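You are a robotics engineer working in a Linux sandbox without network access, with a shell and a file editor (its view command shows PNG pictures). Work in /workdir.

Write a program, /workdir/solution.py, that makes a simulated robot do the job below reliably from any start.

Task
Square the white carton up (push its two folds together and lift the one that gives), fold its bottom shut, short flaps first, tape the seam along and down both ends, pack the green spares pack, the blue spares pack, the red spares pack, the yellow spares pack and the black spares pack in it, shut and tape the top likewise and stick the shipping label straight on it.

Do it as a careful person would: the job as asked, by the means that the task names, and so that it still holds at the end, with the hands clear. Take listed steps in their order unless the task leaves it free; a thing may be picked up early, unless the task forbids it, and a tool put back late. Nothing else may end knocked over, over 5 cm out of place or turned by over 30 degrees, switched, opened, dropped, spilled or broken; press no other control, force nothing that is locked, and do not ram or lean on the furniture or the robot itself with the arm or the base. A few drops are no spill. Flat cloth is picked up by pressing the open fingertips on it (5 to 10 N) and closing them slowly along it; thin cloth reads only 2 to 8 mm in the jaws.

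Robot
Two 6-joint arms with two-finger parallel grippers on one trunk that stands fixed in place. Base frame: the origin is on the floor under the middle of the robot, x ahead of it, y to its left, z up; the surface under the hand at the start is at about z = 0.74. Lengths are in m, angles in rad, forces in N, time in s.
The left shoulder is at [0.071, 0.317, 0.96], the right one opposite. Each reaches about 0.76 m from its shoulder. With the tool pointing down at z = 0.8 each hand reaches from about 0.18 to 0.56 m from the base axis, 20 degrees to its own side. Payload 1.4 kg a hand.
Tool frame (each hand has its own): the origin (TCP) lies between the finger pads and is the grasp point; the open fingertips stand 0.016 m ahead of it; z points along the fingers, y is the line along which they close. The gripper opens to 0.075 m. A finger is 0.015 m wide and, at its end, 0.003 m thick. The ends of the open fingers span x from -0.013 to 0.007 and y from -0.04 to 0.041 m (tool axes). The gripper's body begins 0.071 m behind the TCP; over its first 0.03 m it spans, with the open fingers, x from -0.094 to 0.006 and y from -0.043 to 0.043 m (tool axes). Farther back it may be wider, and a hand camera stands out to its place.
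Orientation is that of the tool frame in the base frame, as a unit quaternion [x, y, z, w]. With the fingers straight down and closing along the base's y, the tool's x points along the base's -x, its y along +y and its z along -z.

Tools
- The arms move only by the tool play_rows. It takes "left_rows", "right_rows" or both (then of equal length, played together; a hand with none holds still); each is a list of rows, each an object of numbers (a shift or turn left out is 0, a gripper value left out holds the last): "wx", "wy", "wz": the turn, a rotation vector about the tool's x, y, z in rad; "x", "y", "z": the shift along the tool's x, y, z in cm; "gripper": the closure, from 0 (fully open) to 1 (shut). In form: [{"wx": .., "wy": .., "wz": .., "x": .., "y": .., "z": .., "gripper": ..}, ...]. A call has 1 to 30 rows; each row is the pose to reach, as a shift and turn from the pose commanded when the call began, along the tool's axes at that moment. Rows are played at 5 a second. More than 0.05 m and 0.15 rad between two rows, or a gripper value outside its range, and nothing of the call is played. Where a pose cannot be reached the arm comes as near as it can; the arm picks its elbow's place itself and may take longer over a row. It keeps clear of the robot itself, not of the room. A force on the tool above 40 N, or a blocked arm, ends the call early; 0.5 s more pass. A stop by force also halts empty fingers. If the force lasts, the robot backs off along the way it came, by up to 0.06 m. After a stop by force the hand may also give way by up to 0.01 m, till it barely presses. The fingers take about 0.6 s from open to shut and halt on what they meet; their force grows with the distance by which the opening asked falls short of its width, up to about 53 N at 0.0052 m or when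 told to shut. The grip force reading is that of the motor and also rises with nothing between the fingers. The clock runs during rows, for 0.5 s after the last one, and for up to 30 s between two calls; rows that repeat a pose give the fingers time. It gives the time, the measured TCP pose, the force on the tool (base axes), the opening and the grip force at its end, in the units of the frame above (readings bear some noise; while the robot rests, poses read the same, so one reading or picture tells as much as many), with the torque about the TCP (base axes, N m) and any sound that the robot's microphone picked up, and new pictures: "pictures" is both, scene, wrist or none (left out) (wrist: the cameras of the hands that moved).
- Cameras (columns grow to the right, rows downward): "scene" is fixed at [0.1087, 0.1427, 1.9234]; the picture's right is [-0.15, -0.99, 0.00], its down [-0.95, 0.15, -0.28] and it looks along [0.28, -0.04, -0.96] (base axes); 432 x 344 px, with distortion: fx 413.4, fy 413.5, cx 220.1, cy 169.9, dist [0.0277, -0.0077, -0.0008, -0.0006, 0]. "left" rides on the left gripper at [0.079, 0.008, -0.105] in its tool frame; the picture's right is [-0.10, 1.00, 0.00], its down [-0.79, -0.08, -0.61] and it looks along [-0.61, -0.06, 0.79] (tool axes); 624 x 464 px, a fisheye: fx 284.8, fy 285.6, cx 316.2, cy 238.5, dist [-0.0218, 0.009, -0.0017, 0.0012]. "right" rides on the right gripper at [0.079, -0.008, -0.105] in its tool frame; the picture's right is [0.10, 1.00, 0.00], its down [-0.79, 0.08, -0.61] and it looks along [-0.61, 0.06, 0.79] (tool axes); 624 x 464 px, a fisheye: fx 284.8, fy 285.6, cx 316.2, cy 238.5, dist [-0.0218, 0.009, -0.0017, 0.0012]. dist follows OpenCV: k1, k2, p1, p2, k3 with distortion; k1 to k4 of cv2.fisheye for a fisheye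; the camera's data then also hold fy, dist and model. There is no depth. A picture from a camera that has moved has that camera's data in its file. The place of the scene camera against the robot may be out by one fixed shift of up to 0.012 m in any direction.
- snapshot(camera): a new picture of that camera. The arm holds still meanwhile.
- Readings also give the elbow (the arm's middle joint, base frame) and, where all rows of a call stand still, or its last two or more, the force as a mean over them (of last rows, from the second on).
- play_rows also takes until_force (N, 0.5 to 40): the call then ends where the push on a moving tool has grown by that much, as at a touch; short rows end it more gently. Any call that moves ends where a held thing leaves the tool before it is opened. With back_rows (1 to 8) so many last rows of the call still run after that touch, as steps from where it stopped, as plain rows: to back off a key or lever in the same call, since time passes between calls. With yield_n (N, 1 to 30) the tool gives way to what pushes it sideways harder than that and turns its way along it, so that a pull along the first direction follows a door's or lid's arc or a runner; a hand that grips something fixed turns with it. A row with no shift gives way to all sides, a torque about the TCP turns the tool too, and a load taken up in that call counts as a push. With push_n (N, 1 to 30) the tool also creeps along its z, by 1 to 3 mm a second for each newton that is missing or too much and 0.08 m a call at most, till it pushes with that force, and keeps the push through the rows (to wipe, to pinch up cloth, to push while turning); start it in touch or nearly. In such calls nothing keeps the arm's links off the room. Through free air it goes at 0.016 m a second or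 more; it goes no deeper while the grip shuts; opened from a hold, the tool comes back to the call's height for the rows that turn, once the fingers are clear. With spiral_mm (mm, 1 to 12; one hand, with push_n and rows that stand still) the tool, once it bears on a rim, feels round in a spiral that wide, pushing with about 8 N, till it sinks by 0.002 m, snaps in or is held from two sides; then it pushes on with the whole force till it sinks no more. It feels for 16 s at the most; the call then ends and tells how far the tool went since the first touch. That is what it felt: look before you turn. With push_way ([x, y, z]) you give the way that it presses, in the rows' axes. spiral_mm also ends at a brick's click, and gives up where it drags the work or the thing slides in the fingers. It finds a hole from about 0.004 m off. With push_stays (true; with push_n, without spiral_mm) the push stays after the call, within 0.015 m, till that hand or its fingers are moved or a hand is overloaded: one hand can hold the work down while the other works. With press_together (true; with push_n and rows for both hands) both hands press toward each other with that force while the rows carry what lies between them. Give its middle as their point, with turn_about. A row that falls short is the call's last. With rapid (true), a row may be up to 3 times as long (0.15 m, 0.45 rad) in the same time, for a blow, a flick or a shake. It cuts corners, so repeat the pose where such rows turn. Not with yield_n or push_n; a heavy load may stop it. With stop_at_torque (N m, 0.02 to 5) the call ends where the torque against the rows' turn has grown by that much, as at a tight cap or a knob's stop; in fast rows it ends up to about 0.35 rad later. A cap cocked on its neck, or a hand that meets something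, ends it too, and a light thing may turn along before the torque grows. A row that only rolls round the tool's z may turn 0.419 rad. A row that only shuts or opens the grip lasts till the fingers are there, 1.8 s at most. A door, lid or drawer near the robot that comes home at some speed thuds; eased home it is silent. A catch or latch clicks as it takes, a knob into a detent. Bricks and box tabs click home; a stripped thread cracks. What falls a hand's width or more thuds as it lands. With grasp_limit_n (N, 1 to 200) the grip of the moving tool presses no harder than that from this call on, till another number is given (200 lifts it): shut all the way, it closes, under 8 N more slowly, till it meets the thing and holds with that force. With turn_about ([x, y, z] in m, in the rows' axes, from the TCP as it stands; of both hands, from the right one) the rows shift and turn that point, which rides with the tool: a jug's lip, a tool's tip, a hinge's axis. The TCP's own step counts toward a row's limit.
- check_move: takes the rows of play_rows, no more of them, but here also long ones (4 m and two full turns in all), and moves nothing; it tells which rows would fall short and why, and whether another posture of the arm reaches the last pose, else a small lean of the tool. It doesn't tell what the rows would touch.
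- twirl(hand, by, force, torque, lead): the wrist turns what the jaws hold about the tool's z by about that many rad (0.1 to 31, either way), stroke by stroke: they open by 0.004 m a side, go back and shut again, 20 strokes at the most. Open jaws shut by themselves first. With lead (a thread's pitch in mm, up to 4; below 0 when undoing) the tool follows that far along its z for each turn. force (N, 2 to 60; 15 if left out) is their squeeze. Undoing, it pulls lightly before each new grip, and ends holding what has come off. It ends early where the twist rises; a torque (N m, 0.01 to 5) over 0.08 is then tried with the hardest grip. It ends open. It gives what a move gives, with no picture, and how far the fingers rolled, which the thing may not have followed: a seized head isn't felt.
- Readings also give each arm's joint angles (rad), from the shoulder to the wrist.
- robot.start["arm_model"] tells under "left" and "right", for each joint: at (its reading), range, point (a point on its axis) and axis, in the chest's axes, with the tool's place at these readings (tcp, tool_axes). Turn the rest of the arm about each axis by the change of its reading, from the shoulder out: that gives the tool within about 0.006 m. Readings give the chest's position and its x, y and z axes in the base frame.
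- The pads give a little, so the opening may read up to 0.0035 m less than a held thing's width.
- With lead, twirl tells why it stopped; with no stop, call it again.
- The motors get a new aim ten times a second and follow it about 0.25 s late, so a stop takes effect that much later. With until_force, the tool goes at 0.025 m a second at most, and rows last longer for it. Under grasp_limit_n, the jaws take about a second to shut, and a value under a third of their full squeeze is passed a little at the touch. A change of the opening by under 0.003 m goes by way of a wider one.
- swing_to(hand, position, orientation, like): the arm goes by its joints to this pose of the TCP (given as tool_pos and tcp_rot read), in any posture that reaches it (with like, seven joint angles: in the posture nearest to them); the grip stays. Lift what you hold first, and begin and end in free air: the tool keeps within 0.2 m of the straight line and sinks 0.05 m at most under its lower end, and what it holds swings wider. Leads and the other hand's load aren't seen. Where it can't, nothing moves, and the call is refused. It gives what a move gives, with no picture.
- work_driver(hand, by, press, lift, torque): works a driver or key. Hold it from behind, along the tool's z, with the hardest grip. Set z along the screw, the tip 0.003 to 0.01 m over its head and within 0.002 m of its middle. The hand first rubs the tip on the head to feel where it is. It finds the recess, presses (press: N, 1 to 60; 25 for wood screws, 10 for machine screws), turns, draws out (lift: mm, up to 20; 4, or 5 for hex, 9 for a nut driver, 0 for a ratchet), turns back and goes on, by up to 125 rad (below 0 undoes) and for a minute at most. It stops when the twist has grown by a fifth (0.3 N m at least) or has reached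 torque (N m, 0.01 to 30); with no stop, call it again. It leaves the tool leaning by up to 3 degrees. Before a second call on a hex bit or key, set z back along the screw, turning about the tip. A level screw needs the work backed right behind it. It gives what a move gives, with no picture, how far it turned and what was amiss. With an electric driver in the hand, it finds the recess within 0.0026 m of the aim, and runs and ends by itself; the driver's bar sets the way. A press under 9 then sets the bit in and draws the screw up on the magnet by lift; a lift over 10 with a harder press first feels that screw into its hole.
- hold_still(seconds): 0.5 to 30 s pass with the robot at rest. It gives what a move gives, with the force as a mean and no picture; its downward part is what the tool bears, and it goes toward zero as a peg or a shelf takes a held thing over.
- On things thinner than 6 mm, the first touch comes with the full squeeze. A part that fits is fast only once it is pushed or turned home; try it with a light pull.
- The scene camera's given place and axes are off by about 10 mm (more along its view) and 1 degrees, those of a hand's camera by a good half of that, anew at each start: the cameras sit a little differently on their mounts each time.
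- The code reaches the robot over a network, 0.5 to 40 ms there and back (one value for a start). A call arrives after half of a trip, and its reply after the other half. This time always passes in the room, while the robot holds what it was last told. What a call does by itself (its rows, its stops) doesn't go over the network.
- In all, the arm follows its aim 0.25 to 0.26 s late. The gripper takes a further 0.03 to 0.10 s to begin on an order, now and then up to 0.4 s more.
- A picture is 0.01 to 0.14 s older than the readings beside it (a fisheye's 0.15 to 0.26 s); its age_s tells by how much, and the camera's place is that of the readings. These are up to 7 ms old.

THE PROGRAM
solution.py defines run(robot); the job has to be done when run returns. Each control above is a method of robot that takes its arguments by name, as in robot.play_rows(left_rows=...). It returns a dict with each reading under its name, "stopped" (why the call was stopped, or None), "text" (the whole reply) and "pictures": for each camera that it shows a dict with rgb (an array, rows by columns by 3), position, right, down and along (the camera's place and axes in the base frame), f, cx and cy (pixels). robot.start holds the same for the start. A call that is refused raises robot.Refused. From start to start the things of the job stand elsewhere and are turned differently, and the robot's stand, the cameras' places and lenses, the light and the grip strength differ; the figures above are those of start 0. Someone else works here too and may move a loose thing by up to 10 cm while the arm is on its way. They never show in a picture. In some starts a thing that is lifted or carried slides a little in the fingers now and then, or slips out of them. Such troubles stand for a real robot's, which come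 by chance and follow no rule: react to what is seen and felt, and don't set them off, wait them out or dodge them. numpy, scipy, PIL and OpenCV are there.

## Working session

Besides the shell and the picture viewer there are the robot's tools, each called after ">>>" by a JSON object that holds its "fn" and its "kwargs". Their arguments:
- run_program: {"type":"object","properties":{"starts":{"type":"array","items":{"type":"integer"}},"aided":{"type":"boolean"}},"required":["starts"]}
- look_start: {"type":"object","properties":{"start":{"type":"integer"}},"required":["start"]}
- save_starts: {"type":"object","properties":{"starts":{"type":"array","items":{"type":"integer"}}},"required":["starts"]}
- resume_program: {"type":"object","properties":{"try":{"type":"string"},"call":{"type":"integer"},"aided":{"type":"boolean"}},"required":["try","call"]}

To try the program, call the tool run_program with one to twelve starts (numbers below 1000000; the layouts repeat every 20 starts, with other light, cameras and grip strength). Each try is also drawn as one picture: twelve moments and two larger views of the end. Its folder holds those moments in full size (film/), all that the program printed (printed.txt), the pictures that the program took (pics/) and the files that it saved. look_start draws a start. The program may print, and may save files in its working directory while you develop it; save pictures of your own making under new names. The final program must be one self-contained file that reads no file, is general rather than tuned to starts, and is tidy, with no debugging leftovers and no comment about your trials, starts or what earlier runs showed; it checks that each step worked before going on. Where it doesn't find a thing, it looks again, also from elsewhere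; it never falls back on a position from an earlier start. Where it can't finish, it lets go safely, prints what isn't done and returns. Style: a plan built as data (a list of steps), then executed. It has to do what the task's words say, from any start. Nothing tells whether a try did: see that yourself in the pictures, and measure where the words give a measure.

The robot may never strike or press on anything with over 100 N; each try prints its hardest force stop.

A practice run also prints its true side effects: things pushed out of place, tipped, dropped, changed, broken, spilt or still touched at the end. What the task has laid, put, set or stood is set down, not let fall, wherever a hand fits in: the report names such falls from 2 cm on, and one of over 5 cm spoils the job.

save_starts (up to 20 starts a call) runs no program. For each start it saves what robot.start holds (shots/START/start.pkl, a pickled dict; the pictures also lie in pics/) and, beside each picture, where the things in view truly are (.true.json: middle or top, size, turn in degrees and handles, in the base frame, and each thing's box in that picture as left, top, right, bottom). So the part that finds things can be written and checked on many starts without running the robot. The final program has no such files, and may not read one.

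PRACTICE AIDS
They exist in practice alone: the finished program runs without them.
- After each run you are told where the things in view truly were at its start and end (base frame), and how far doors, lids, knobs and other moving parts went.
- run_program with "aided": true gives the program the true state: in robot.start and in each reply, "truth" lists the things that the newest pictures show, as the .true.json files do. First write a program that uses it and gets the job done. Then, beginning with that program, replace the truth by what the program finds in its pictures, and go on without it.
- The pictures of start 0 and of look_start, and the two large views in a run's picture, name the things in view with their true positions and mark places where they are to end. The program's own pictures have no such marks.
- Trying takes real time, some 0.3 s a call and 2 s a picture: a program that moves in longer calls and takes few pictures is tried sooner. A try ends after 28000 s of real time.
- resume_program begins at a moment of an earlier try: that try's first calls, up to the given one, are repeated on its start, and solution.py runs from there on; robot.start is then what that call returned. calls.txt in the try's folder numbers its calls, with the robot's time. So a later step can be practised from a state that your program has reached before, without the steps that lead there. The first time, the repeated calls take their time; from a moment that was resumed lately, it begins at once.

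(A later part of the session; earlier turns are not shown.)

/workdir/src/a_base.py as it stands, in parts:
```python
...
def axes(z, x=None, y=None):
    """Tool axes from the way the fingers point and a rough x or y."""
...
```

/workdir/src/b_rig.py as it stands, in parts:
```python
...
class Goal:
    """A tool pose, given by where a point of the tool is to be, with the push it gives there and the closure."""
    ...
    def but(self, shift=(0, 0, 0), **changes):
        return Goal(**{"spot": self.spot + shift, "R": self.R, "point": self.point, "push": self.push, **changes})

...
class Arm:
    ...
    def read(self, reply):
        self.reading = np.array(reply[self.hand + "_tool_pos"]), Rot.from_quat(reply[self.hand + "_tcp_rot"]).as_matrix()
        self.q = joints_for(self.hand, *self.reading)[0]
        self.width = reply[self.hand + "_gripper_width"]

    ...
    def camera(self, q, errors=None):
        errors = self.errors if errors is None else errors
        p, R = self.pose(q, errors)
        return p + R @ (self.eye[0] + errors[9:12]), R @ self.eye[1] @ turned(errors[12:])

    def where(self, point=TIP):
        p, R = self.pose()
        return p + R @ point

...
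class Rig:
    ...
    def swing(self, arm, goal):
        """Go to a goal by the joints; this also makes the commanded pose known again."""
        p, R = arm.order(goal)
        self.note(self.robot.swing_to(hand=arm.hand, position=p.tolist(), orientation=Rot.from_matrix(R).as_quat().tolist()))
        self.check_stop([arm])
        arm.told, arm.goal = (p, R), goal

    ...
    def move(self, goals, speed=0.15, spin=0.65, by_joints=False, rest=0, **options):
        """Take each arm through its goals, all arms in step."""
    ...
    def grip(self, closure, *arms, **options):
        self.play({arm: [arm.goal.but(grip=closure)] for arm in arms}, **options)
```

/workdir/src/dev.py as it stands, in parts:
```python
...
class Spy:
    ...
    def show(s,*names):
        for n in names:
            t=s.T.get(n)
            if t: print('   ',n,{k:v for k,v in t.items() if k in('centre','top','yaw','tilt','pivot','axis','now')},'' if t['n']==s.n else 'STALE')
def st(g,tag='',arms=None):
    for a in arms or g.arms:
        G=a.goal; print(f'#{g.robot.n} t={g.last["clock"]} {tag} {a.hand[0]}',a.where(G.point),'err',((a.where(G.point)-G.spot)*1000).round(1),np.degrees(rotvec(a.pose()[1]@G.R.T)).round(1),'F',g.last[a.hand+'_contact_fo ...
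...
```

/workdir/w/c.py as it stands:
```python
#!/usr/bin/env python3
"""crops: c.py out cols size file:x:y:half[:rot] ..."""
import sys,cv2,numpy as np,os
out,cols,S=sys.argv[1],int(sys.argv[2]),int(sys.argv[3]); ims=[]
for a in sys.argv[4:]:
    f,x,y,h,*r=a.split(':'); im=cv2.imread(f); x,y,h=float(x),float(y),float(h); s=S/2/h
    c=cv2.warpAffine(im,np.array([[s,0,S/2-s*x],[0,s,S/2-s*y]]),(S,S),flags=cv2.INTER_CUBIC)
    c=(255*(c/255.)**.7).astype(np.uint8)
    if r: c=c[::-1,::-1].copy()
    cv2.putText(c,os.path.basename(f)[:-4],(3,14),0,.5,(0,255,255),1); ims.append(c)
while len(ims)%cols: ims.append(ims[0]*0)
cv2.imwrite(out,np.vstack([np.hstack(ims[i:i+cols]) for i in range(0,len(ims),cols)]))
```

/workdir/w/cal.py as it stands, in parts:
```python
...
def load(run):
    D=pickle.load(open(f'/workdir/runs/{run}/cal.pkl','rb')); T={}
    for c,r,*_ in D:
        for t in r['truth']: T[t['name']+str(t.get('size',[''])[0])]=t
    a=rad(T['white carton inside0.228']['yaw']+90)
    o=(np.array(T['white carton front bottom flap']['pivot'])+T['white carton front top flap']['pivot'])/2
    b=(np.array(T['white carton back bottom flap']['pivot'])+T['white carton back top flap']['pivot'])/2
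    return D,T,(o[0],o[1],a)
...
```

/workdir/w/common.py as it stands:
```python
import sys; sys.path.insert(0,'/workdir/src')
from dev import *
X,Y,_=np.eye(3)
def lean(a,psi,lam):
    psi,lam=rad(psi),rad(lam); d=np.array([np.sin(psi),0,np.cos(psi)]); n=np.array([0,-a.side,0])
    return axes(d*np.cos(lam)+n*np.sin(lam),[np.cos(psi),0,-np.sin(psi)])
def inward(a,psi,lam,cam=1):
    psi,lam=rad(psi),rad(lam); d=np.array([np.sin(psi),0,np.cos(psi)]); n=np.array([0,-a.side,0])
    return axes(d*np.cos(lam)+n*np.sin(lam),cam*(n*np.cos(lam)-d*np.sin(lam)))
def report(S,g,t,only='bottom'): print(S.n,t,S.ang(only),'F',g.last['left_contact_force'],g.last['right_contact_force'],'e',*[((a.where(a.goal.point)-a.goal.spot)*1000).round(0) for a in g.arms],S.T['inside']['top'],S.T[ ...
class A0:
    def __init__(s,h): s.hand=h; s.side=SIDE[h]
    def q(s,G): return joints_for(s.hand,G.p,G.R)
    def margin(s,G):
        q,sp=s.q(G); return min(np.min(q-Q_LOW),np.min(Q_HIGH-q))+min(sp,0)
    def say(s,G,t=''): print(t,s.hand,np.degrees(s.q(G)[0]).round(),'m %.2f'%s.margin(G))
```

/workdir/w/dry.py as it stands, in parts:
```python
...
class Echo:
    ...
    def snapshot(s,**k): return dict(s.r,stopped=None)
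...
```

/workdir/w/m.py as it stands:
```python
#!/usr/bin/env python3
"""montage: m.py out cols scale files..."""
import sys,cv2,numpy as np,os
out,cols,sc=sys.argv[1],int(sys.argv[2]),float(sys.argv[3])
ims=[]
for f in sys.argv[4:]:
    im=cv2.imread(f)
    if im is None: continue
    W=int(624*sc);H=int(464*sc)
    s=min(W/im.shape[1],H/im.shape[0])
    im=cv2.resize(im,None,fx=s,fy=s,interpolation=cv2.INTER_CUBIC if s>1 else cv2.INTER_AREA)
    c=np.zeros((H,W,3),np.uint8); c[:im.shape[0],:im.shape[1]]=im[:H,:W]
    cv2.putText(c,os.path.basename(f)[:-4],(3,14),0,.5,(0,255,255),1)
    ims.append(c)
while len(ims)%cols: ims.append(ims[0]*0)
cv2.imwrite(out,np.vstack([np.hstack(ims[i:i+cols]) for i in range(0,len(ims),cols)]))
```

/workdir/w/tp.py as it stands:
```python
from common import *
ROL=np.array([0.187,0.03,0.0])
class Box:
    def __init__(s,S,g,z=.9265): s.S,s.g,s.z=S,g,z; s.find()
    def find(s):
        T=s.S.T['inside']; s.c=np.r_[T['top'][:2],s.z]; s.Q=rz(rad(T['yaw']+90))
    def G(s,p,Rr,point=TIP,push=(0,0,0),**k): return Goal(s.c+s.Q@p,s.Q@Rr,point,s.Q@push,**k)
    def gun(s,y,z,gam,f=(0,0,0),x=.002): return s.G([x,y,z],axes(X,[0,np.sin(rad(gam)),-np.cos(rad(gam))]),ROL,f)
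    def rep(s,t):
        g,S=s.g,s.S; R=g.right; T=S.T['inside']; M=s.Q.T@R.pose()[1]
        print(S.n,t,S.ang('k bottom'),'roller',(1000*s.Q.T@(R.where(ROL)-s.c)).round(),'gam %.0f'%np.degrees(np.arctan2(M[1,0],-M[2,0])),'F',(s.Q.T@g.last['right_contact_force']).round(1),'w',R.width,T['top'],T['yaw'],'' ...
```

>>> {"fn": "resume_program", "kwargs": {"try": "046_start0", "call": 134, "aided": true}}

```text
start 0: the program ran to its end; ended at 224 s after 25 calls; force stops 0; side effects: ship carton back bottom is still touched; ship carton front bottom is still touched; ship gun is still touched; picture: runs/049_start0/film.png
truly, at the start (base frame, m): white carton middle [0.366, 0.153, 0.742], turned -73.0 degrees; spares pack middle [0.649, 0.178, 0.76], turned 89.0 degrees; white carton inside top [0.323, 0.14, 0.828], turned -73.0 degrees; spares pack middle [0.455, 0.547, 0.756], turned 20.0 degrees; spares pack middle [0.442, 0.365, 0.753], turned -110.0 degrees; spares pack middle [0.551, 0.447, 0.755], turned -124.0 degrees; spares pack middle [0.594, 0.312, 0.752], turned -43.0 degrees; shipping label middle [0.622, -0.415, 0.815], turned -126.0 degrees; white carton back bottom flap middle [0.324, -0.037, 0.752], turned to 0.0 degrees (shut 90.0, open 0.0); white carton back wall middle [0.414, -0.01, 0.752], turned to 178.0 degrees (shut 90.0, open 0.0); white carton front bottom flap middle [0.276, 0.126, 0.742], turned to 0.0 degrees (shut 90.0, open 0.0); white carton left bottom flap middle [0.269, 0.161, 0.749], turned to 0.0 degrees (shut 90.0, open 0.0); white carton back top flap middle [0.504, 0.017, 0.752], turned to 0.0 degrees (shut 90.0, open 0.0); white carton left wall middle [0.356, 0.187, 0.749], turned to 2.0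 degrees (shut 90.0, open 0.0); white carton front top flap middle [0.456, 0.18, 0.742], turned to 0.0 degrees (shut 90.0, open 0.0); red tape gun middle [0.463, -0.256, 0.769], turned 2.0 degrees
truly, at the end (base frame, m): white carton middle [0.362, -0.055, 0.876], turned -74.0 degrees; spares pack middle [0.649, 0.178, 0.76], turned 89.0 degrees; white carton inside top [0.446, -0.031, 0.921], turned -74.0 degrees; spares pack middle [0.455, 0.547, 0.756], turned 20.0 degrees; spares pack middle [0.442, 0.365, 0.753], turned -110.0 degrees; spares pack middle [0.551, 0.447, 0.755], turned -124.0 degrees; spares pack middle [0.594, 0.312, 0.752], turned -43.0 degrees; shipping label middle [0.622, -0.415, 0.815], turned -126.0 degrees; white carton left bottom flap middle [0.423, 0.042, 0.923], turned to 90.1 degrees (shut 90.0, open 0.0); white carton left wall middle [0.413, 0.084, 0.876], turned to 87.9 degrees (shut 90.0, open 0.0); red tape gun middle [0.481, -0.159, 1.001], turned 115.0 degrees; white carton front bottom flap middle [0.404, -0.043, 0.927], turned to 90.3 degrees (shut 90.0, open 0.0); white carton back bottom flap middle [0.489, -0.024, 0.927], turned to 90.3 degrees (shut 90.0, open 0.0); white carton right bottom flap middle [0.47, -0.109, 0.923], turned to 90.2 degrees (shut 90.0, open 0.0); white carton back wall middle [0.531, -0.012, 0.876], turned to 92.1 degrees (shut 90.0, open 0.0); white carton left top flap middle [0.413, 0.083, 0.786], turned to -0.0 degrees (shut 90.0, open 0.0)
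truly, parts that move: white carton back bottom flap turns from 90 (shut) to 0 (open) degrees: 0 at the start, 0 to 90.3 on the way, 90.3 at the end; white carton back wall turns from 90 (shut) to 0 (open) degrees: 178 at the start, 92 to 178 on the way, 92.1 at the end; white carton front bottom flap turns from 90 (shut) to 0 (open) degrees: 0 at the start, 0 to 90.3 on the way, 90.3 at the end; white carton left bottom flap turns from 90 (shut) to 0 (open) degrees: 0 at the start, 0 to 90.1 on the way, 90.1 at the end; white carton back top flap turns from 90 (shut) to 0 (open) degrees: 0 at the start, 0 to 0 on the way, 0 at the end; white carton left wall turns from 90 (shut) to 0 (open) degrees: 2 at the start, 2 to 88 on the way, 87.9 at the end; white carton front top flap turns from 90 (shut) to 0 (open) degrees: 0 at the start, 0 to 0 on the way, 0 at the end; white carton left top flap turns from 90 (shut) to 0 (open) degrees: -0 at the start, -0 to -0 on the way, -0 at the end
135 f=1  bbf=90 bw=92 lw=88 roller [  2. -41.  16.] gam 16 F [-1.3 -0.1 -2.7] w 0.0218 [0.446, -0.031, 0.921] -74.0 
137 f=1.5  bbf=90 bw=92 lw=88 roller [  1. -24.  17.] gam 16 F [-3.4 -0.9 -3.9] w 0.0218 [0.446, -0.031, 0.921] -74.0 
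139 f=2  bbf=90 bw=92 lw=88 roller [ 3. -9. 17.] gam 16 F [-3.7 -1.3 -5.1] w 0.0218 [0.446, -0.031, 0.921] -74.0 
141 f=2.5  bbf=90 bw=92 lw=88 roller [ 2.  6. 16.] gam 16 F [-3.4 -2.1 -4. ] w 0.0218 [0.446, -0.031, 0.921] -74.0 
  #142 heard snap, rip
143 f=3  bbf=90 bw=92 lw=88 roller [ 3. 23. 17.] gam 16 F [-3.9 -2.7 -3.6] w 0.0218 [0.446, -0.031, 0.921] -74.0 
  #144 heard rip
144 tilt 35  bbf=90 bw=92 lw=88 roller [ 2. 19. 13.] gam 35 F [-0.7 -0.6  3.7] w 0.0218 [0.446, -0.031, 0.921] -74.0 
145 tilt 42  bbf=90 bw=92 lw=88 roller [ 2. 17. 14.] gam 41 F [-0.2  0.3  3.4] w 0.0218 [0.446, -0.031, 0.921] -74.0 
146 tilt 47  bbf=90 bw=92 lw=88 roller [ 6. 16. 22.] gam 45 F [-1.8 -0.8  6.5] w 0.0218 [0.448, -0.03, 0.921] -74.0 
147 tilt 52  bbf=90 bw=92 lw=88 roller [10. 15. 32.] gam 51 F [-4.5 -0.4  9.1] w 0.0218 [0.449, -0.03, 0.921] -74.0 
148 tilt 57  bbf=90 bw=92 lw=88 roller [14. 14. 43.] gam 56 F [-3.5 -2.8 10.5] w 0.0218 [0.449, -0.03, 0.921] -74.0 
149 tilt 62  bbf=90 bw=92 lw=88 roller [19. 10. 53.] gam 62 F [-2.5 -3.7 11.4] w 0.0218 [0.45, -0.03, 0.921] -74.0 
150 tilt 68  bbf=90 bw=92 lw=88 roller [21.  6. 63.] gam 68 F [-2.  -4.2 13.5] w 0.0218 [0.451, -0.03, 0.92] -74.0 
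151 tilt 75  bbf=90 bw=92 lw=88 roller [28. -5. 75.] gam 78 F [ -4.3 -11.3  24.4] w 0.022 [0.452, -0.029, 0.92] -74.0 
153 lift 0.02  bbf=90 bw=92 lw=88 roller [27. -4. 88.] gam 78 F [ 0.2 -8.6  6.3] w 0.0218 [0.45, -0.029, 0.92] -74.0 
154 lift 0.03  bbf=90 bw=92 lw=88 roller [26. -2. 87.] gam 77 F [ 2.6 -7.2  2.7] w 0.0218 [0.447, -0.03, 0.921] -74.0 
155 lift 0.04  bbf=90 bw=92 lw=88 roller [24.  2. 87.] gam 76 F [ 2.9 -5.   0.9] w 0.0218 [0.446, -0.031, 0.921] -74.0 
156 lift 0.06  bbf=90 bw=92 lw=88 roller [ 9. 15. 86.] gam 76 F [ 1.  -2.2 -3.5] w 0.0218 [0.446, -0.031, 0.921] -74.0 
real 24
```

```bash
cd /workdir; d=runs/049_start0; a=($(ls $d/pics/*left.png)); python3 w/c.py w/a.png 2 500 ${a[-1]}:330:280:90:1 $(ls $d/film/*.png | tail -1):470:250:90
```

```text
(no output)
```

View /workdir/w/a.png

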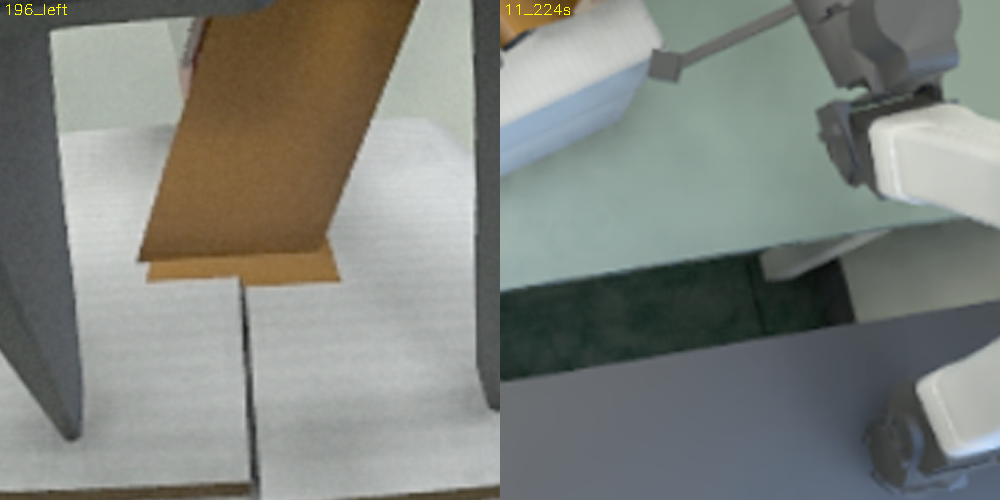

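```bash
cd /workdir; cat > solution.py <<'E'
import sys; sys.path.insert(0,'/workdir/w')
from tp import *
@session
def run(S,g):
    L,R=g.arms; B=Box(S,g)
    g.move({L:[L.goal.but([0,.1,.05]),Goal([.3,.45,.97],DOWN)]},by_joints=True)
    a=rad(-75); h=Goal(np.array([0.29,-0.33,0.769])+rz(a)[:,0]*.015,rz(a+np.pi)@DOWN)
    g.move({R:h.but(UP*.2)},by_joints=True); g.move({R:h.but(UP*.002)},speed=.08); R.load=None; g.grip(0,R); g.move({R:h.but(UP*.12)}); S.show('red tape gun')
    T=S.T['shipping label']; c=np.array(T['centre']); Q=rz(rad(T['yaw']+90))
    def P(d,t=20,z=0,**k): return Goal(c+Q@[-.057+d,0,z],Q@axes([np.cos(rad(t)),0,-np.sin(rad(t))],Y),TIP,**k)
    g.move({R:P(-.05,45,.05,grip=.6)},by_joints=True,rest=2); g.snap('right')
    g.move({R:P(-.03)},rest=2); g.snap('right'); print(S.T['shipping label'],S.T['label feeder'])
    g.move({R:P(.016)},speed=.03,rest=2); g.snap('right'); st(g,'at',[R])
    g.grip(1,R); g.snap('right'); st(g,'shut',[R]); S.show('shipping label')
    for d,z in ((0,.005),(-.03,.012),(-.09,.02),(-.12,.1)):
        g.move({R:P(d,20,z)},speed=.03,rest=1); st(g,'pull',[R]); S.show('shipping label')
        if d in(-.03,-.12): g.snap('right')
    g.snap('scene')
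E
python3 w/dry.py 048_start0 170; tail -3 runs/048_start0/calls.txt | cut -c1-100
```

```text
    shipping label {'centre': [0.622, -0.415, 0.815], 'yaw': -126.0, 'tilt': 0} 
real 0
sim seconds 35
(11, 'right') -0.0 [ -1.  14. 129.  -8.  24. 118.] [ 0.535 -0.352  0.865]
(12, 'right') 0.03 [ -1.  17. 135. -22.  27. 116.] [ 0.539 -0.355  0.853]
(16, 'right') 0.07 [ 14.   2. 156. -43.  46. 114.] [ 0.479 -0.311  0.915]
162 246.3 s play_rows
163 246.3 s snapshot
164 246.3 s snapshot
```

```bash
cd /workdir; sed -i 's/-np.sin(rad(t))\],Y),TIP/-np.sin(rad(t))],-Y),TIP/' solution.py; python3 w/dry.py 048_start0 170
```

```text
    shipping label {'centre': [0.622, -0.415, 0.815], 'yaw': -126.0, 'tilt': 0} 
real 0
sim seconds 30
```

>>> {"fn": "resume_program", "kwargs": {"try": "048_start0", "call": 164, "aided": true}}

```text
start 0: the program ran to its end; ended at 264 s after 8 calls; force stops 0; side effects: none; picture: runs/050_start0/film.png
truly, at the start (base frame, m): white carton middle [0.366, 0.153, 0.742], turned -73.0 degrees; spares pack middle [0.649, 0.178, 0.76], turned 89.0 degrees; white carton inside top [0.323, 0.14, 0.828], turned -73.0 degrees; spares pack middle [0.455, 0.547, 0.756], turned 20.0 degrees; spares pack middle [0.442, 0.365, 0.753], turned -110.0 degrees; spares pack middle [0.551, 0.447, 0.755], turned -124.0 degrees; spares pack middle [0.594, 0.312, 0.752], turned -43.0 degrees; shipping label middle [0.622, -0.415, 0.815], turned -126.0 degrees; white carton back bottom flap middle [0.324, -0.037, 0.752], turned to 0.0 degrees (shut 90.0, open 0.0); white carton back wall middle [0.414, -0.01, 0.752], turned to 178.0 degrees (shut 90.0, open 0.0); white carton front bottom flap middle [0.276, 0.126, 0.742], turned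 to 0.0 degrees (shut 90.0, open 0.0); white carton left bottom flap middle [0.269, 0.161, 0.749], turned to 0.0 degrees (shut 90.0, open 0.0); white carton back top flap middle [0.504, 0.017, 0.752], turned to 0.0 degrees (shut 90.0, open 0.0); white carton left wall middle [0.356, 0.187, 0.749], turned to 2.0 degrees (shut 90.0, open 0.0); white carton front top flap middle [0.456, 0.18, 0.742], turned to 0.0 degrees (shut 90.0, open 0.0); red tape gun middle [0.463, -0.256, 0.769], turned 2.0 degrees
truly, at the end (base frame, m): white carton middle [0.365, -0.082, 0.876], turned -73.0 degrees; spares pack middle [0.649, 0.178, 0.76], turned 89.0 degrees; white carton inside top [0.448, -0.057, 0.921], turned -73.0 degrees; spares pack middle [0.455, 0.547, 0.756], turned 20.0 degrees; spares pack middle [0.442, 0.365, 0.753], turned -110.0 degrees; spares pack middle [0.551, 0.447, 0.755], turned -124.0 degrees; spares pack middle [0.594, 0.312, 0.752], turned -43.0 degrees; shipping label middle [0.622, -0.415, 0.815], turned -126.0 degrees; label feeder middle [0.644, -0.43, 0.777], turned -126.0 degrees; white carton right top flap middle [0.485, -0.176, 0.787], turned to 0.0 degrees (shut 90.0, open 0.0); white carton right wall middle [0.485, -0.176, 0.876], turned to 87.9 degrees (shut 90.0, open 0.0); red tape gun middle [0.323, -0.383, 0.769], turned -75.0 degrees; white carton right bottom flap middle [0.473, -0.134, 0.923], turned to 90.0 degrees (shut 90.0, open 0.0); white carton front top flap middle [0.365, -0.083, 0.783], turned to -0.3 degrees (shut 90.0, open 0.0); white carton back wall middle [0.532, -0.036, 0.876], turned to 92.1 degrees (shut 90.0, open 0.0); white carton back top flap middle [0.532, -0.036, 0.783], turned to 0.4 degrees (shut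 90.0, open 0.0)
truly, parts that move: white carton back bottom flap turns from 90 (shut) to 0 (open) degrees: 0 at the start, 0 to 90.2 on the way, 90.2 at the end; white carton back wall turns from 90 (shut) to 0 (open) degrees: 178 at the start, 92.1 to 178 on the way, 92.1 at the end; white carton front bottom flap turns from 90 (shut) to 0 (open) degrees: 0 at the start, 0 to 90.2 on the way, 90.2 at the end; white carton left bottom flap turns from 90 (shut) to 0 (open) degrees: 0 at the start, 0 to 90 on the way, 90 at the end; white carton back top flap turns from 90 (shut) to 0 (open) degrees: 0 at the start, 0 to 0.4 on the way, 0.4 at the end; white carton left wall turns from 90 (shut) to 0 (open) degrees: 2 at the start, 2 to 87.9 on the way, 87.9 at the end; white carton front top flap turns from 90 (shut) to 0 (open) degrees: 0 at the start, -0.3 to 0 on the way, -0.3 at the end; white carton left top flap turns from 90 (shut) to 0 (open) degrees: -0 at the start, -0 to -0 on the way, -0 at the end
    red tape gun {'centre': [0.323, -0.383, 0.769], 'yaw': -75.0, 'tilt': 0} 
['run:57', 'run:12', 'move:134', 'w:54', 'play:156', 'check_stop:110'] Trouble('the move was stopped: stopped in row 5 (right hand): the arm was blocked; the commanded pose is now the measured one')
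real 18
```

```bash
cd /workdir; d=runs/050_start0; python3 w/m.py w/a.png 2 0.9 $(ls $d/film/*.png | tail -3 | head -1) $(ls $d/film/*.png | tail -1); python3 - <<'E'
import pickle
for n,name,kw,r in pickle.load(open('/workdir/runs/050_start0/log.pkl','rb'))[-4:]:
    print(n,len(kw['right_rows']),r['right_tool_pos'],r['right_joint angles'],r['right_contact_force'],r['right_torque'],[t['top'] for t in r['truth'] if 'top' in t])
E
```

```text
165 4 [0.3018, -0.3462, 0.8989] [-0.002, -0.209, 0.0, 2.354, 0.88, 1.592, -1.808] [-0.3, 0.9, -1.9] [0.0, -0.05, -0.05] [[0.448, -0.06, 0.921]]
166 12 [0.521, -0.3399, 0.89] [0.166, 0.433, 0.0, 1.967, 0.042, 2.108, -0.923] [-3.1, -1.0, 0.3] [-0.03, 0.06, 0.06] [[0.448, -0.06, 0.921]]Traceback (most recent call last):
  File "<stdin>", line 3, in <module>
KeyError: 'right_rows'
```

View /workdir/w/a.png

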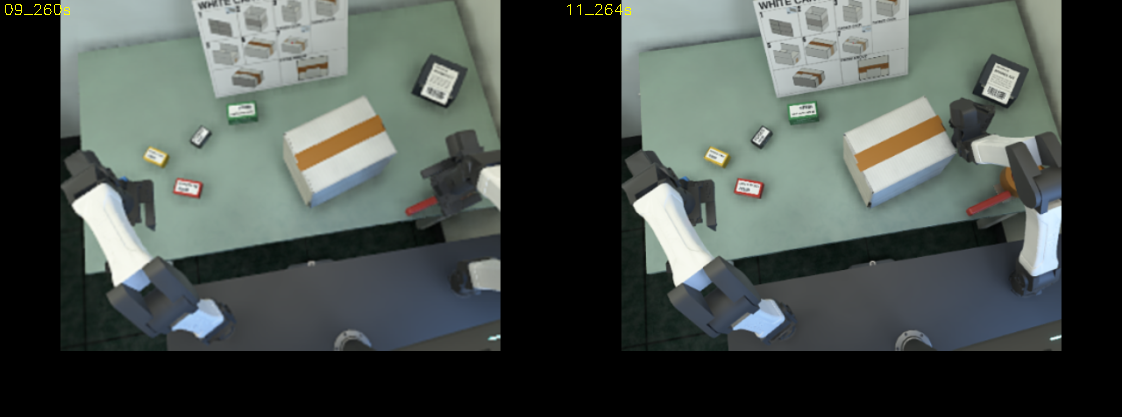

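```bash
cd /workdir; python3 - <<'E'
import pickle
n,name,kw,r=pickle.load(open('/workdir/runs/050_start0/log.pkl','rb'))[-1]
print(r['text']); print(len(kw['right_rows']),{k:round(v,2) for k,v in kw['right_rows'][-1].items()})
E
ls runs/050_start0/pics | grep png; python3 w/m.py w/a.png 2 1 $(ls runs/050_start0/pics/*right.png) runs/050_start0/film/11_264s.png
```

```text
clock: 264.0
left_tool_pos: [0.3006, 0.4532, 0.9724]
left_tcp_rot: [-0.011, 1.0, -0.001, 0.0]
left_contact_force: [-0.8, 1.2, -0.1]
left_torque: [0.02, -0.01, 0.02]
left_gripper_width: 0.0745
left_finger_force: 0.0
left_joint angles: [-0.497, 0.197, 0.0, 1.639, 1.307, 1.569, -0.475]
left_elbow: [0.1229, 0.334, 1.2191]
right_tool_pos: [0.5174, -0.3462, 0.845]
right_tcp_rot: [-0.375, 0.778, -0.441, 0.243]
right_contact_force: [0.7, -0.4, -2.6]
right_torque: [-0.06, -0.02, 0.01]
right_gripper_width: 0.0305
right_finger_force: 0.1
right_joint angles: [0.197, 0.59, 0.0, 2.161, -0.49, 2.257, -1.037]
right_elbow: [0.2239, -0.2669, 1.179]
right joints allow a turn about the tool's z of: [3.142, -1.047]
the right wrist leant on something, up to 11 N
chest position: [0.0, 0.0, 0.96]
chest axes: [[1.0, 0.0, 0.0], [0.0, 1.0, 0.0], [0.0, 0.0, 1.0]]
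stops so far: 1
stopped in row 5 (right hand): the arm was blocked; the commanded pose is now the measured one
6 {'x': 1.23, 'y': 3.5, 'z': 4.11, 'wx': 0.42, 'wy': -0.01, 'wz': -0.01}
208_scene.png
216_right.png
```

View /workdir/w/a.png

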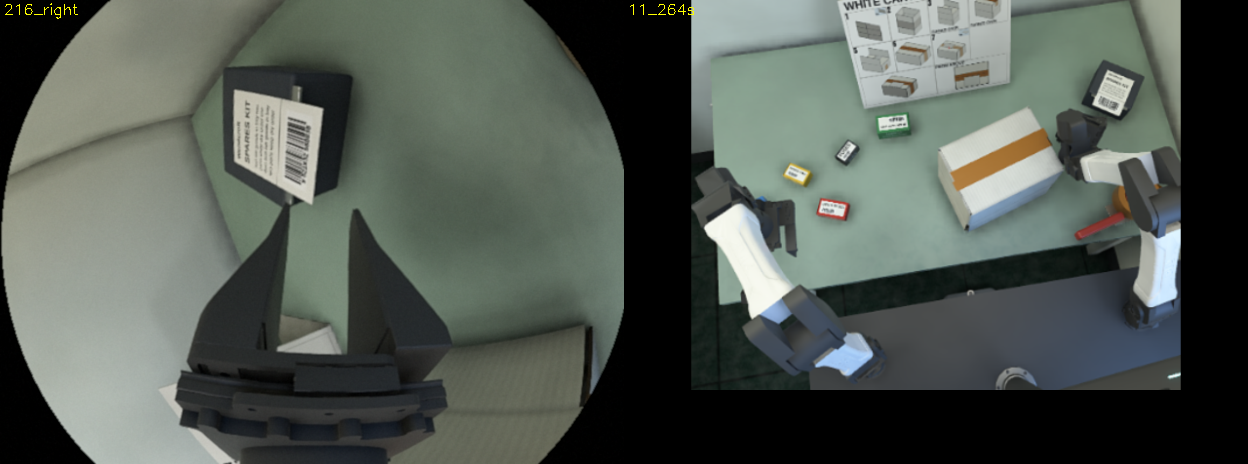

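```bash
cd /workdir; cat > solution.py <<'E'
import sys; sys.path.insert(0,'/workdir/w')
from tp import *
@session
def run(S,g):
    L,R=g.arms; B=Box(S,g)
    T=S.T['shipping label']; c=np.array(T['centre']); Q=rz(rad(T['yaw']+90))
    def P(d,t=25,z=0,**k): return Goal(c+Q@[-.057+d,0,z],Q@ry(rad(t))@rz(rad(25))@axes(X,-Y),TIP,**k)
    g.move({R:P(-.02)},rest=2); g.snap('right'); print(S.T['label feeder'])
    g.move({R:P(.016,z=-.002)},speed=.03,rest=2); st(g,'at',[R])
    g.grip(1,R); g.snap('right'); st(g,'shut',[R]); S.show('shipping label')
    for d,z in ((0,.005),(-.03,.015),(-.04,.05),(-.04,.17)):
        g.move({R:P(d,25,z)},speed=.03,rest=1); st(g,'pull',[R]); S.show('shipping label')
        if z in(.015,.17): g.snap('right')
    print(S.T['shipping label']); g.snap('scene')
E
python3 w/dry.py 050_start0 167; tail -3 runs/050_start0/calls.txt
```

```text
{'name': 'shipping label', 'centre': [0.622, -0.415, 0.815], 'size': [0.076, 0.114, 0.0], 'yaw': -126.0, 'tilt': 0, 'foot_top_z': [0.814, 0.816], 'n': 177}
real 0
sim seconds 15
170 262.6 s play_rows
171 262.6 s snapshot
172 264.0 s play_rows
```

>>> {"fn": "resume_program", "kwargs": {"try": "050_start0", "call": 171, "aided": true}}

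```text
start 0: the program ran to its end; ended at 278 s after 12 calls; force stops 0; side effects: ship label is still touched; picture: runs/051_start0/film.png
truly, at the start (base frame, m): white carton middle [0.366, 0.153, 0.742], turned -73.0 degrees; spares pack middle [0.649, 0.178, 0.76], turned 89.0 degrees; white carton inside top [0.323, 0.14, 0.828], turned -73.0 degrees; spares pack middle [0.455, 0.547, 0.756], turned 20.0 degrees; spares pack middle [0.442, 0.365, 0.753], turned -110.0 degrees; spares pack middle [0.551, 0.447, 0.755], turned -124.0 degrees; spares pack middle [0.594, 0.312, 0.752], turned -43.0 degrees; shipping label middle [0.622, -0.415, 0.815], turned -126.0 degrees; white carton back bottom flap middle [0.324, -0.037, 0.752], turned to 0.0 degrees (shut 90.0, open 0.0); white carton back wall middle [0.414, -0.01, 0.752], turned to 178.0 degrees (shut 90.0, open 0.0); white carton front bottom flap middle [0.276, 0.126, 0.742], turned to 0.0 degrees (shut 90.0, open 0.0); white carton left bottom flap middle [0.269, 0.161, 0.749], turned to 0.0 degrees (shut 90.0, open 0.0); white carton back top flap middle [0.504, 0.017, 0.752], turned to 0.0 degrees (shut 90.0, open 0.0); white carton left wall middle [0.356, 0.187, 0.749], turned to 2.0 degrees (shut 90.0, open 0.0); white carton front top flap middle [0.456, 0.18, 0.742], turned to 0.0 degrees (shut 90.0, open 0.0); red tape gun middle [0.463, -0.256, 0.769], turned 2.0 degrees
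truly, at the end (base frame, m): white carton middle [0.365, -0.086, 0.876], turned -73.0 degrees; spares pack middle [0.649, 0.178, 0.76], turned 89.0 degrees; white carton inside top [0.448, -0.06, 0.921], turned -73.0 degrees; spares pack middle [0.455, 0.547, 0.756], turned 20.0 degrees; spares pack middle [0.442, 0.365, 0.753], turned -110.0 degrees; spares pack middle [0.551, 0.447, 0.755], turned -124.0 degrees; spares pack middle [0.594, 0.312, 0.752], turned -43.0 degrees; shipping label middle [0.569, -0.379, 0.96], turned -126.0 degrees; white carton right wall middle [0.485, -0.179, 0.876], turned to 87.9 degrees (shut 90.0, open 0.0); white carton right bottom flap middle [0.474, -0.137, 0.923], turned to 90.0 degrees (shut 90.0, open 0.0); label feeder middle [0.644, -0.43, 0.777], turned -126.0 degrees; white carton right top flap middle [0.485, -0.179, 0.787], turned to 0.0 degrees (shut 90.0, open 0.0); red tape gun middle [0.323, -0.383, 0.769], turned -75.0 degrees; white carton back bottom flap middle [0.491, -0.052, 0.927], turned to 90.2 degrees (shut 90.0, open 0.0); white carton front bottom flap middle [0.406, -0.073, 0.927], turned to 90.2 degrees (shut 90.0, open 0.0); white carton back wall middle [0.532, -0.039, 0.876], turned to 92.1 degrees (shut 90.0, open 0.0)
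truly, parts that move: white carton back bottom flap turns from 90 (shut) to 0 (open) degrees: 0 at the start, 0 to 90.2 on the way, 90.2 at the end; white carton back wall turns from 90 (shut) to 0 (open) degrees: 178 at the start, 92.1 to 178 on the way, 92.1 at the end; white carton front bottom flap turns from 90 (shut) to 0 (open) degrees: 0 at the start, 0 to 90.2 on the way, 90.2 at the end; white carton left bottom flap turns from 90 (shut) to 0 (open) degrees: 0 at the start, 0 to 90 on the way, 90 at the end; white carton back top flap turns from 90 (shut) to 0 (open) degrees: 0 at the start, 0 to 0 on the way, 0 at the end; white carton left wall turns from 90 (shut) to 0 (open) degrees: 2 at the start, 2 to 87.9 on the way, 87.9 at the end; white carton front top flap turns from 90 (shut) to 0 (open) degrees: 0 at the start, -0.3 to 0 on the way, -0.3 at the end; white carton left top flap turns from 90 (shut) to 0 (open) degrees: -0 at the start, -0 to -0 on the way, -0 at the end
{'name': 'label feeder', 'centre': [0.644, -0.43, 0.777], 'size': [0.12, 0.118, 0.075], 'yaw': -126.0, 'tilt': 0, 'foot_top_z': [0.74, 0.815], 'n': 168}
#169 t=266.9 at r [ 0.589 -0.391  0.814] err [0.2 0.1 1.1] [ 0.1 -0.4  0.1] F [-2.7, 0.8, 2.3] w 0.0305 m 0.40
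#171 t=267.8 shut r [ 0.592 -0.392  0.82 ] err [ 3.2 -1.   7.3] [-0.9 -1.4  0.3] F [-4.8, 2.1, 4.0] w 0.0002 m 0.40
    shipping label {'centre': [0.625, -0.416, 0.823], 'yaw': -125.0, 'tilt': 0} 
#172 t=269.2 pull r [ 0.577 -0.381  0.823] err [1.3 0.5 3. ] [-0.3 -0.8 -0.1] F [2.1, -0.8, -3.7] w 0.0002 m 0.39
    shipping label {'centre': [0.609, -0.408, 0.823], 'yaw': -126.0, 'tilt': 1} 
#173 t=271.2 pull r [ 0.552 -0.364  0.83 ] err [-0.1 -0.1 -0.4] [-0.1  0.  -0.1] F [2.0, -1.3, -3.1] w 0.0002 m 0.36
    shipping label {'centre': [0.583, -0.391, 0.827], 'yaw': -126.0, 'tilt': 10} 
#175 t=273.3 pull r [ 0.543 -0.358  0.864] err [-0.4 -0.4 -1. ] [-0.  -0.2 -0.1] F [3.1, 0.0, -3.0] w 0.0002 m 0.50
    shipping label {'centre': [0.57, -0.382, 0.844], 'yaw': -126.0, 'tilt': 33} 
#176 t=278.1 pull r [ 0.545 -0.358  0.985] err [ 1.2 -0.4  0.1] [-0.  -0.2 -0.1] F [-0.6, -0.2, -2.6] w 0.0002 m 0.72
    shipping label {'centre': [0.569, -0.379, 0.96], 'yaw': -126.0, 'tilt': 39} 
{'name': 'shipping label', 'centre': [0.569, -0.379, 0.96], 'size': [0.076, 0.114, 0.0], 'yaw': -126.0, 'tilt': 39, 'foot_top_z': [0.927, 0.993], 'n': 177}
real 14
```

```bash
cd /workdir; d=runs/051_start0; a=($(ls $d/pics/*right.png)); python3 w/c.py w/a.png 4 400 ${a[-4]}:316:170:130 ${a[-3]}:316:170:130 ${a[-2]}:316:170:130 ${a[-1]}:316:170:130
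```

```text
(no output)
```

View /workdir/w/a.png

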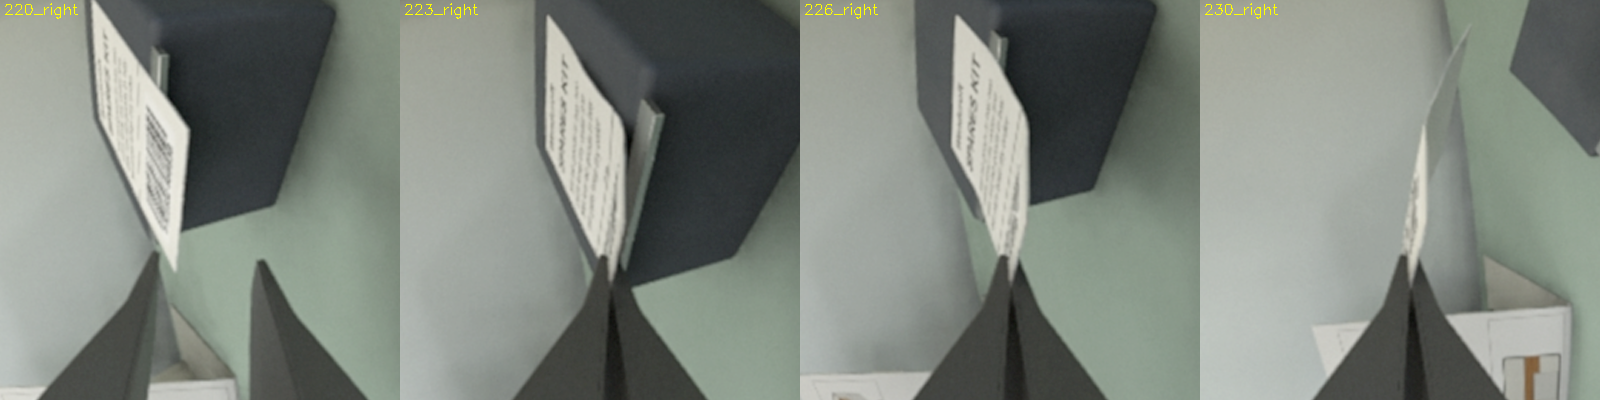

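```bash
cd /workdir; cat > solution.py <<'E'
import sys; sys.path.insert(0,'/workdir/w')
from tp import *
@session
def run(S,g):
    L,R=g.arms; B=Box(S,g)
    def rep(t):
        T=S.T['shipping label']; print(S.n,t,(1000*B.Q.T@(T['centre']-B.c)).round(),T['yaw']-S.T['inside']['yaw'],T['tilt'],T['foot_top_z'],T['n']==S.n,S.T['inside']['top'],'R',(1000*B.Q.T@(R.where()-B.c)).round(),g.last['right_contact_force'],R.width)
    def P(y,z,t=27,**k): return B.G([-.04,y,z+.002],rz(np.pi/2)@ry(rad(t))@rz(rad(25))@axes(X,-Y),**k)
    def W(y,z,f=0,x=-.04,**k): return B.G([x,y,z+.002],inward(L,170,25,-1),push=-UP*f,**k)
    g.move({R:P(-.12,.10),L:W(.17,.05,grip=1)},by_joints=True)
    for y,z in ((-.02,.075),(-.025,.05),(-.035,.025),(-.041,.006)):
        g.move({R:P(y,z)},speed=.05,rest=1); rep('down')
    g.snap('left')
    g.move({L:[W(.02,.03),W(.02,0),W(.02,0,6)]},speed=.07); rep('pin')
    g.move({R:P(-.041,.010,grip=.85)},rest=2); rep('open'); g.snap('right')
    g.move({R:P(-.08,.012)},speed=.02); rep('out'); g.move({R:P(-.2,.05)}); rep('away')
    g.move({L:W(-.05,0,6)},speed=.04); rep('wiped')
    g.move({L:[W(-.05,.04),W(.05,.06)]},speed=.08,rest=2); rep('free'); g.snap('left','scene')
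E
python3 w/dry.py 051_start0 180; tail -1 runs/051_start0/calls.txt
```

```text
190 free [  22. -340.   33.] -53.0 39 [0.927, 0.993] True [0.448, -0.06, 0.921] R [ -67. -185.   42.] [-0.6, -0.2, -2.6] 0.0002
real 0
sim seconds 29
(10, 'right') -1.45 [ -4.  68.  14. 152. -37. 124.] [ 0.445 -0.186  1.028]
(12, 'right') -1.35 [ -3.  68.  14. 151. -38. 125.] [ 0.442 -0.178  1.026]
(15, 'right') -0.51 [  6.  56.  56. 117. -45. 131.] [ 0.422 -0.111  0.939]
(16, 'right') -1.8 [-13.  75.  14. 148. -29. 119.] [ 0.468 -0.263  0.979]
(18, 'left') -0.1 [-50.  61.  14.  79.   1.  23.] [ 0.424 -0.12   0.969]
183 278.1 s snapshot
```

```bash
cd /workdir; python3 - <<'E'
s=open('solution.py').read()
s=s.replace("B.G([-.04,y,z+.002],rz(np.pi/2)@ry","B.G([y,.02,z+.002],ry").replace("B.G([x,y,z+.002],inward(L,170,25,-1)","B.G([y,.02,z+.002],inward(L,175,30,-1)").replace("L:W(.17,.05,grip=1)","L:W(.02,.05).but(Y*.15,grip=1)").replace("W(.05,.06)]","W(0,.08).but(Y*.02)]")
open('solution.py','w').write(s)
E
python3 w/dry.py 051_start0 180
```

```text
189 free [  22. -340.   33.] -53.0 39 [0.927, 0.993] True [0.448, -0.06, 0.921] R [-201.   16.   50.] [-0.6, -0.2, -2.6] 0.0002
real 0
sim seconds 24
```

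>>> {"fn": "resume_program", "kwargs": {"try": "051_start0", "call": 183, "aided": true}}

```text
start 0: the program ran to its end; ended at 302 s after 15 calls; force stops 0; side effects: none; picture: runs/052_start0/film.png
truly, at the start (base frame, m): white carton middle [0.366, 0.153, 0.742], turned -73.0 degrees; spares pack middle [0.649, 0.178, 0.76], turned 89.0 degrees; white carton inside top [0.323, 0.14, 0.828], turned -73.0 degrees; spares pack middle [0.455, 0.547, 0.756], turned 20.0 degrees; spares pack middle [0.442, 0.365, 0.753], turned -110.0 degrees; spares pack middle [0.551, 0.447, 0.755], turned -124.0 degrees; spares pack middle [0.594, 0.312, 0.752], turned -43.0 degrees; shipping label middle [0.622, -0.415, 0.815], turned -126.0 degrees; white carton back bottom flap middle [0.324, -0.037, 0.752], turned to 0.0 degrees (shut 90.0, open 0.0); white carton back wall middle [0.414, -0.01, 0.752], turned to 178.0 degrees (shut 90.0, open 0.0); white carton front bottom flap middle [0.276, 0.126, 0.742], turned to 0.0 degrees (shut 90.0, open 0.0); white carton left bottom flap middle [0.269, 0.161, 0.749], turned to 0.0 degrees (shut 90.0, open 0.0); white carton back top flap middle [0.504, 0.017, 0.752], turned to 0.0 degrees (shut 90.0, open 0.0); white carton left wall middle [0.356, 0.187, 0.749], turned to 2.0 degrees (shut 90.0, open 0.0); white carton front top flap middle [0.456, 0.18, 0.742], turned to 0.0 degrees (shut 90.0, open 0.0); red tape gun middle [0.463, -0.256, 0.769], turned 2.0 degrees
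truly, at the end (base frame, m): white carton middle [0.315, -0.107, 0.876], turned -72.0 degrees; spares pack middle [0.649, 0.178, 0.76], turned 89.0 degrees; white carton inside top [0.398, -0.08, 0.921], turned -72.0 degrees; spares pack middle [0.455, 0.547, 0.756], turned 20.0 degrees; spares pack middle [0.442, 0.365, 0.753], turned -110.0 degrees; spares pack middle [0.551, 0.447, 0.755], turned -124.0 degrees; spares pack middle [0.594, 0.312, 0.752], turned -43.0 degrees; shipping label middle [0.397, -0.065, 0.929], turned -72.0 degrees; white carton back bottom flap middle [0.441, -0.072, 0.927], turned to 90.1 degrees (shut 90.0, open 0.0); white carton left bottom flap middle [0.373, -0.008, 0.923], turned to 90.0 degrees (shut 90.0, open 0.0); white carton front bottom flap middle [0.356, -0.093, 0.927], turned to 90.2 degrees (shut 90.0, open 0.0); white carton back wall middle [0.482, -0.059, 0.876], turned to 92.1 degrees (shut 90.0, open 0.0); white carton left wall middle [0.361, 0.033, 0.876], turned to 87.9 degrees (shut 90.0, open 0.0); white carton right bottom flap middle [0.424, -0.157, 0.923], turned to 90.0 degrees (shut 90.0, open 0.0); white carton front top flap middle [0.319, -0.105, 0.783], turned to 4.7 degrees (shut 90.0, open 0.0); white carton right wall middle [0.437, -0.198, 0.876], turned to 87.9 degrees (shut 90.0, open 0.0)
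truly, parts that move: white carton back bottom flap turns from 90 (shut) to 0 (open) degrees: 0 at the start, 0 to 90.2 on the way, 90.1 at the end; white carton back wall turns from 90 (shut) to 0 (open) degrees: 178 at the start, 92.1 to 178 on the way, 92.1 at the end; white carton front bottom flap turns from 90 (shut) to 0 (open) degrees: 0 at the start, 0 to 90.2 on the way, 90.2 at the end; white carton left bottom flap turns from 90 (shut) to 0 (open) degrees: 0 at the start, 0 to 90 on the way, 90 at the end; white carton back top flap turns from 90 (shut) to 0 (open) degrees: 0 at the start, 0 to 0.4 on the way, 0.4 at the end; white carton left wall turns from 90 (shut) to 0 (open) degrees: 2 at the start, 2 to 87.9 on the way, 87.9 at the end; white carton front top flap turns from 90 (shut) to 0 (open) degrees: 0 at the start, -0.3 to 4.7 on the way, 4.7 at the end; white carton right wall turns from 90 (shut) to 0 (open) degrees: 87.9 at the start, 87.9 to 87.9 on the way, 87.9 at the end
178 down [14. 19. 47.] 0.0 41 [0.939, 1.008] True [0.448, -0.06, 0.921] R [-20.  20.  75.] [-3.0, -1.8, -1.0] 0.0002
179 down [13. 16. 29.] 0.0 30 [0.929, 0.984] True [0.448, -0.06, 0.921] R [-27.  20.  49.] [0.5, -0.3, 2.8] 0.0002
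180 down [ 7. 15. 16.] 0.0 14 [0.929, 0.957] True [0.448, -0.06, 0.921] R [-38.  18.  23.] [0.8, 1.2, 1.6] 0.0002
181 down [ 6. 15. 11.] 0.0 1 [0.929, 0.946] True [0.447, -0.059, 0.921] R [-40.  20.  12.] [0.3, -1.2, 3.0] 0.0002
183 pin [ 6. 15. 11.] 0.0 0 [0.929, 0.946] True [0.447, -0.059, 0.921] R [-40.  20.  12.] [0.9, -0.1, 1.9] 0.0002
184 open [ 5. 15.  9.] 0.0 0 [0.929, 0.941] True [0.447, -0.059, 0.921] R [-41.  19.  13.] [0.8, -0.5, -2.6] 0.0112
186 out [ 5. 15.  7.] 0.0 0 [0.929, 0.937] True [0.447, -0.059, 0.921] R [-79.  20.  15.] [2.6, 1.5, -0.5] 0.0112
187 away [ 5. 15.  7.] 0.0 0 [0.929, 0.937] True [0.448, -0.059, 0.921] R [-197.   26.   57.] [0.2, -1.3, -2.1] 0.0112
188 wiped [-46.   9.   3.] 0.0 2 [0.926, 0.933] True [0.401, -0.079, 0.919] R [-198.   20.   53.] [0.9, -0.5, -2.0] 0.0112
189 free [-50.  10.   3.] 0.0 0 [0.928, 0.93] True [0.398, -0.08, 0.921] R [-198.   20.   53.] [0.3, -1.2, -0.9] 0.0112
real 23
```

```bash
cd /workdir; d=runs/052_start0; a=($(ls $d/pics/*left.png)); b=($(ls $d/pics/*right.png)); python3 w/c.py w/a.png 3 450 ${a[-2]}:316:280:90:1 ${b[-1]}:316:190:130 ${a[-1]}:300:170:130:1
```

```text
(no output)
```

View /workdir/w/a.png

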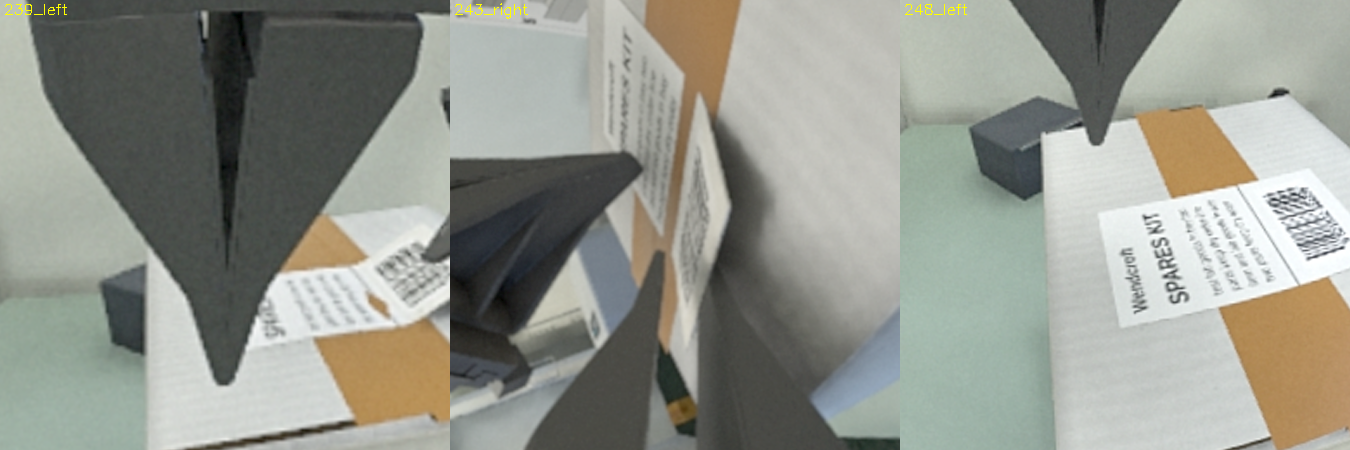

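```bash
cd /workdir; cp solution.py w/exp_label.py; cat > solution.py <<'E'
import sys; sys.path.insert(0,'/workdir/w')
from tp import *
@session
def run(S,g):
    L,R=g.arms; out=[]
    g.swing(R,Goal([.36,-.3,.88],DOWN)); 
    eye=Goal([.36,.02,1.03],inward(L,170,30,-1))
    g.swing(L,Goal([.3,.4,.97],DOWN)); g.move({L:Goal([.34,-.02,.93],inward(L,178,32,-1))},by_joints=True)
    for roll in (0,-90):
        M=rz(rad(roll))@DOWN
        g.move({R:Goal([.36,-.22,.86],M,(-.044,0,0),grip=.33)},rest=3)
        r=S.snapshot(camera='left'); out.append((r['pictures']['left'],L.camera(L.q),R.q+R.errors[:6],R.errors[6:9],R.width))
    g.move({R:Goal([.36,-.3,.78],DOWN)},rest=3)
    r=S.snapshot(camera='scene'); out.append((r['pictures']['scene'],None,R.q+R.errors[:6],R.errors[6:9],R.width))
    pickle.dump(out,open('hand.pkl','wb'))
E
sed -i 's/g.move({R:Goal(\[.36,-.3,.78\],DOWN)},rest=3)/g.move({R:Goal([.45,-.35,1.1],axes(X,-UP))},rest=3,by_joints=True)/' solution.py; python3 w/dry.py
```

```text
real 0
sim seconds 15
```

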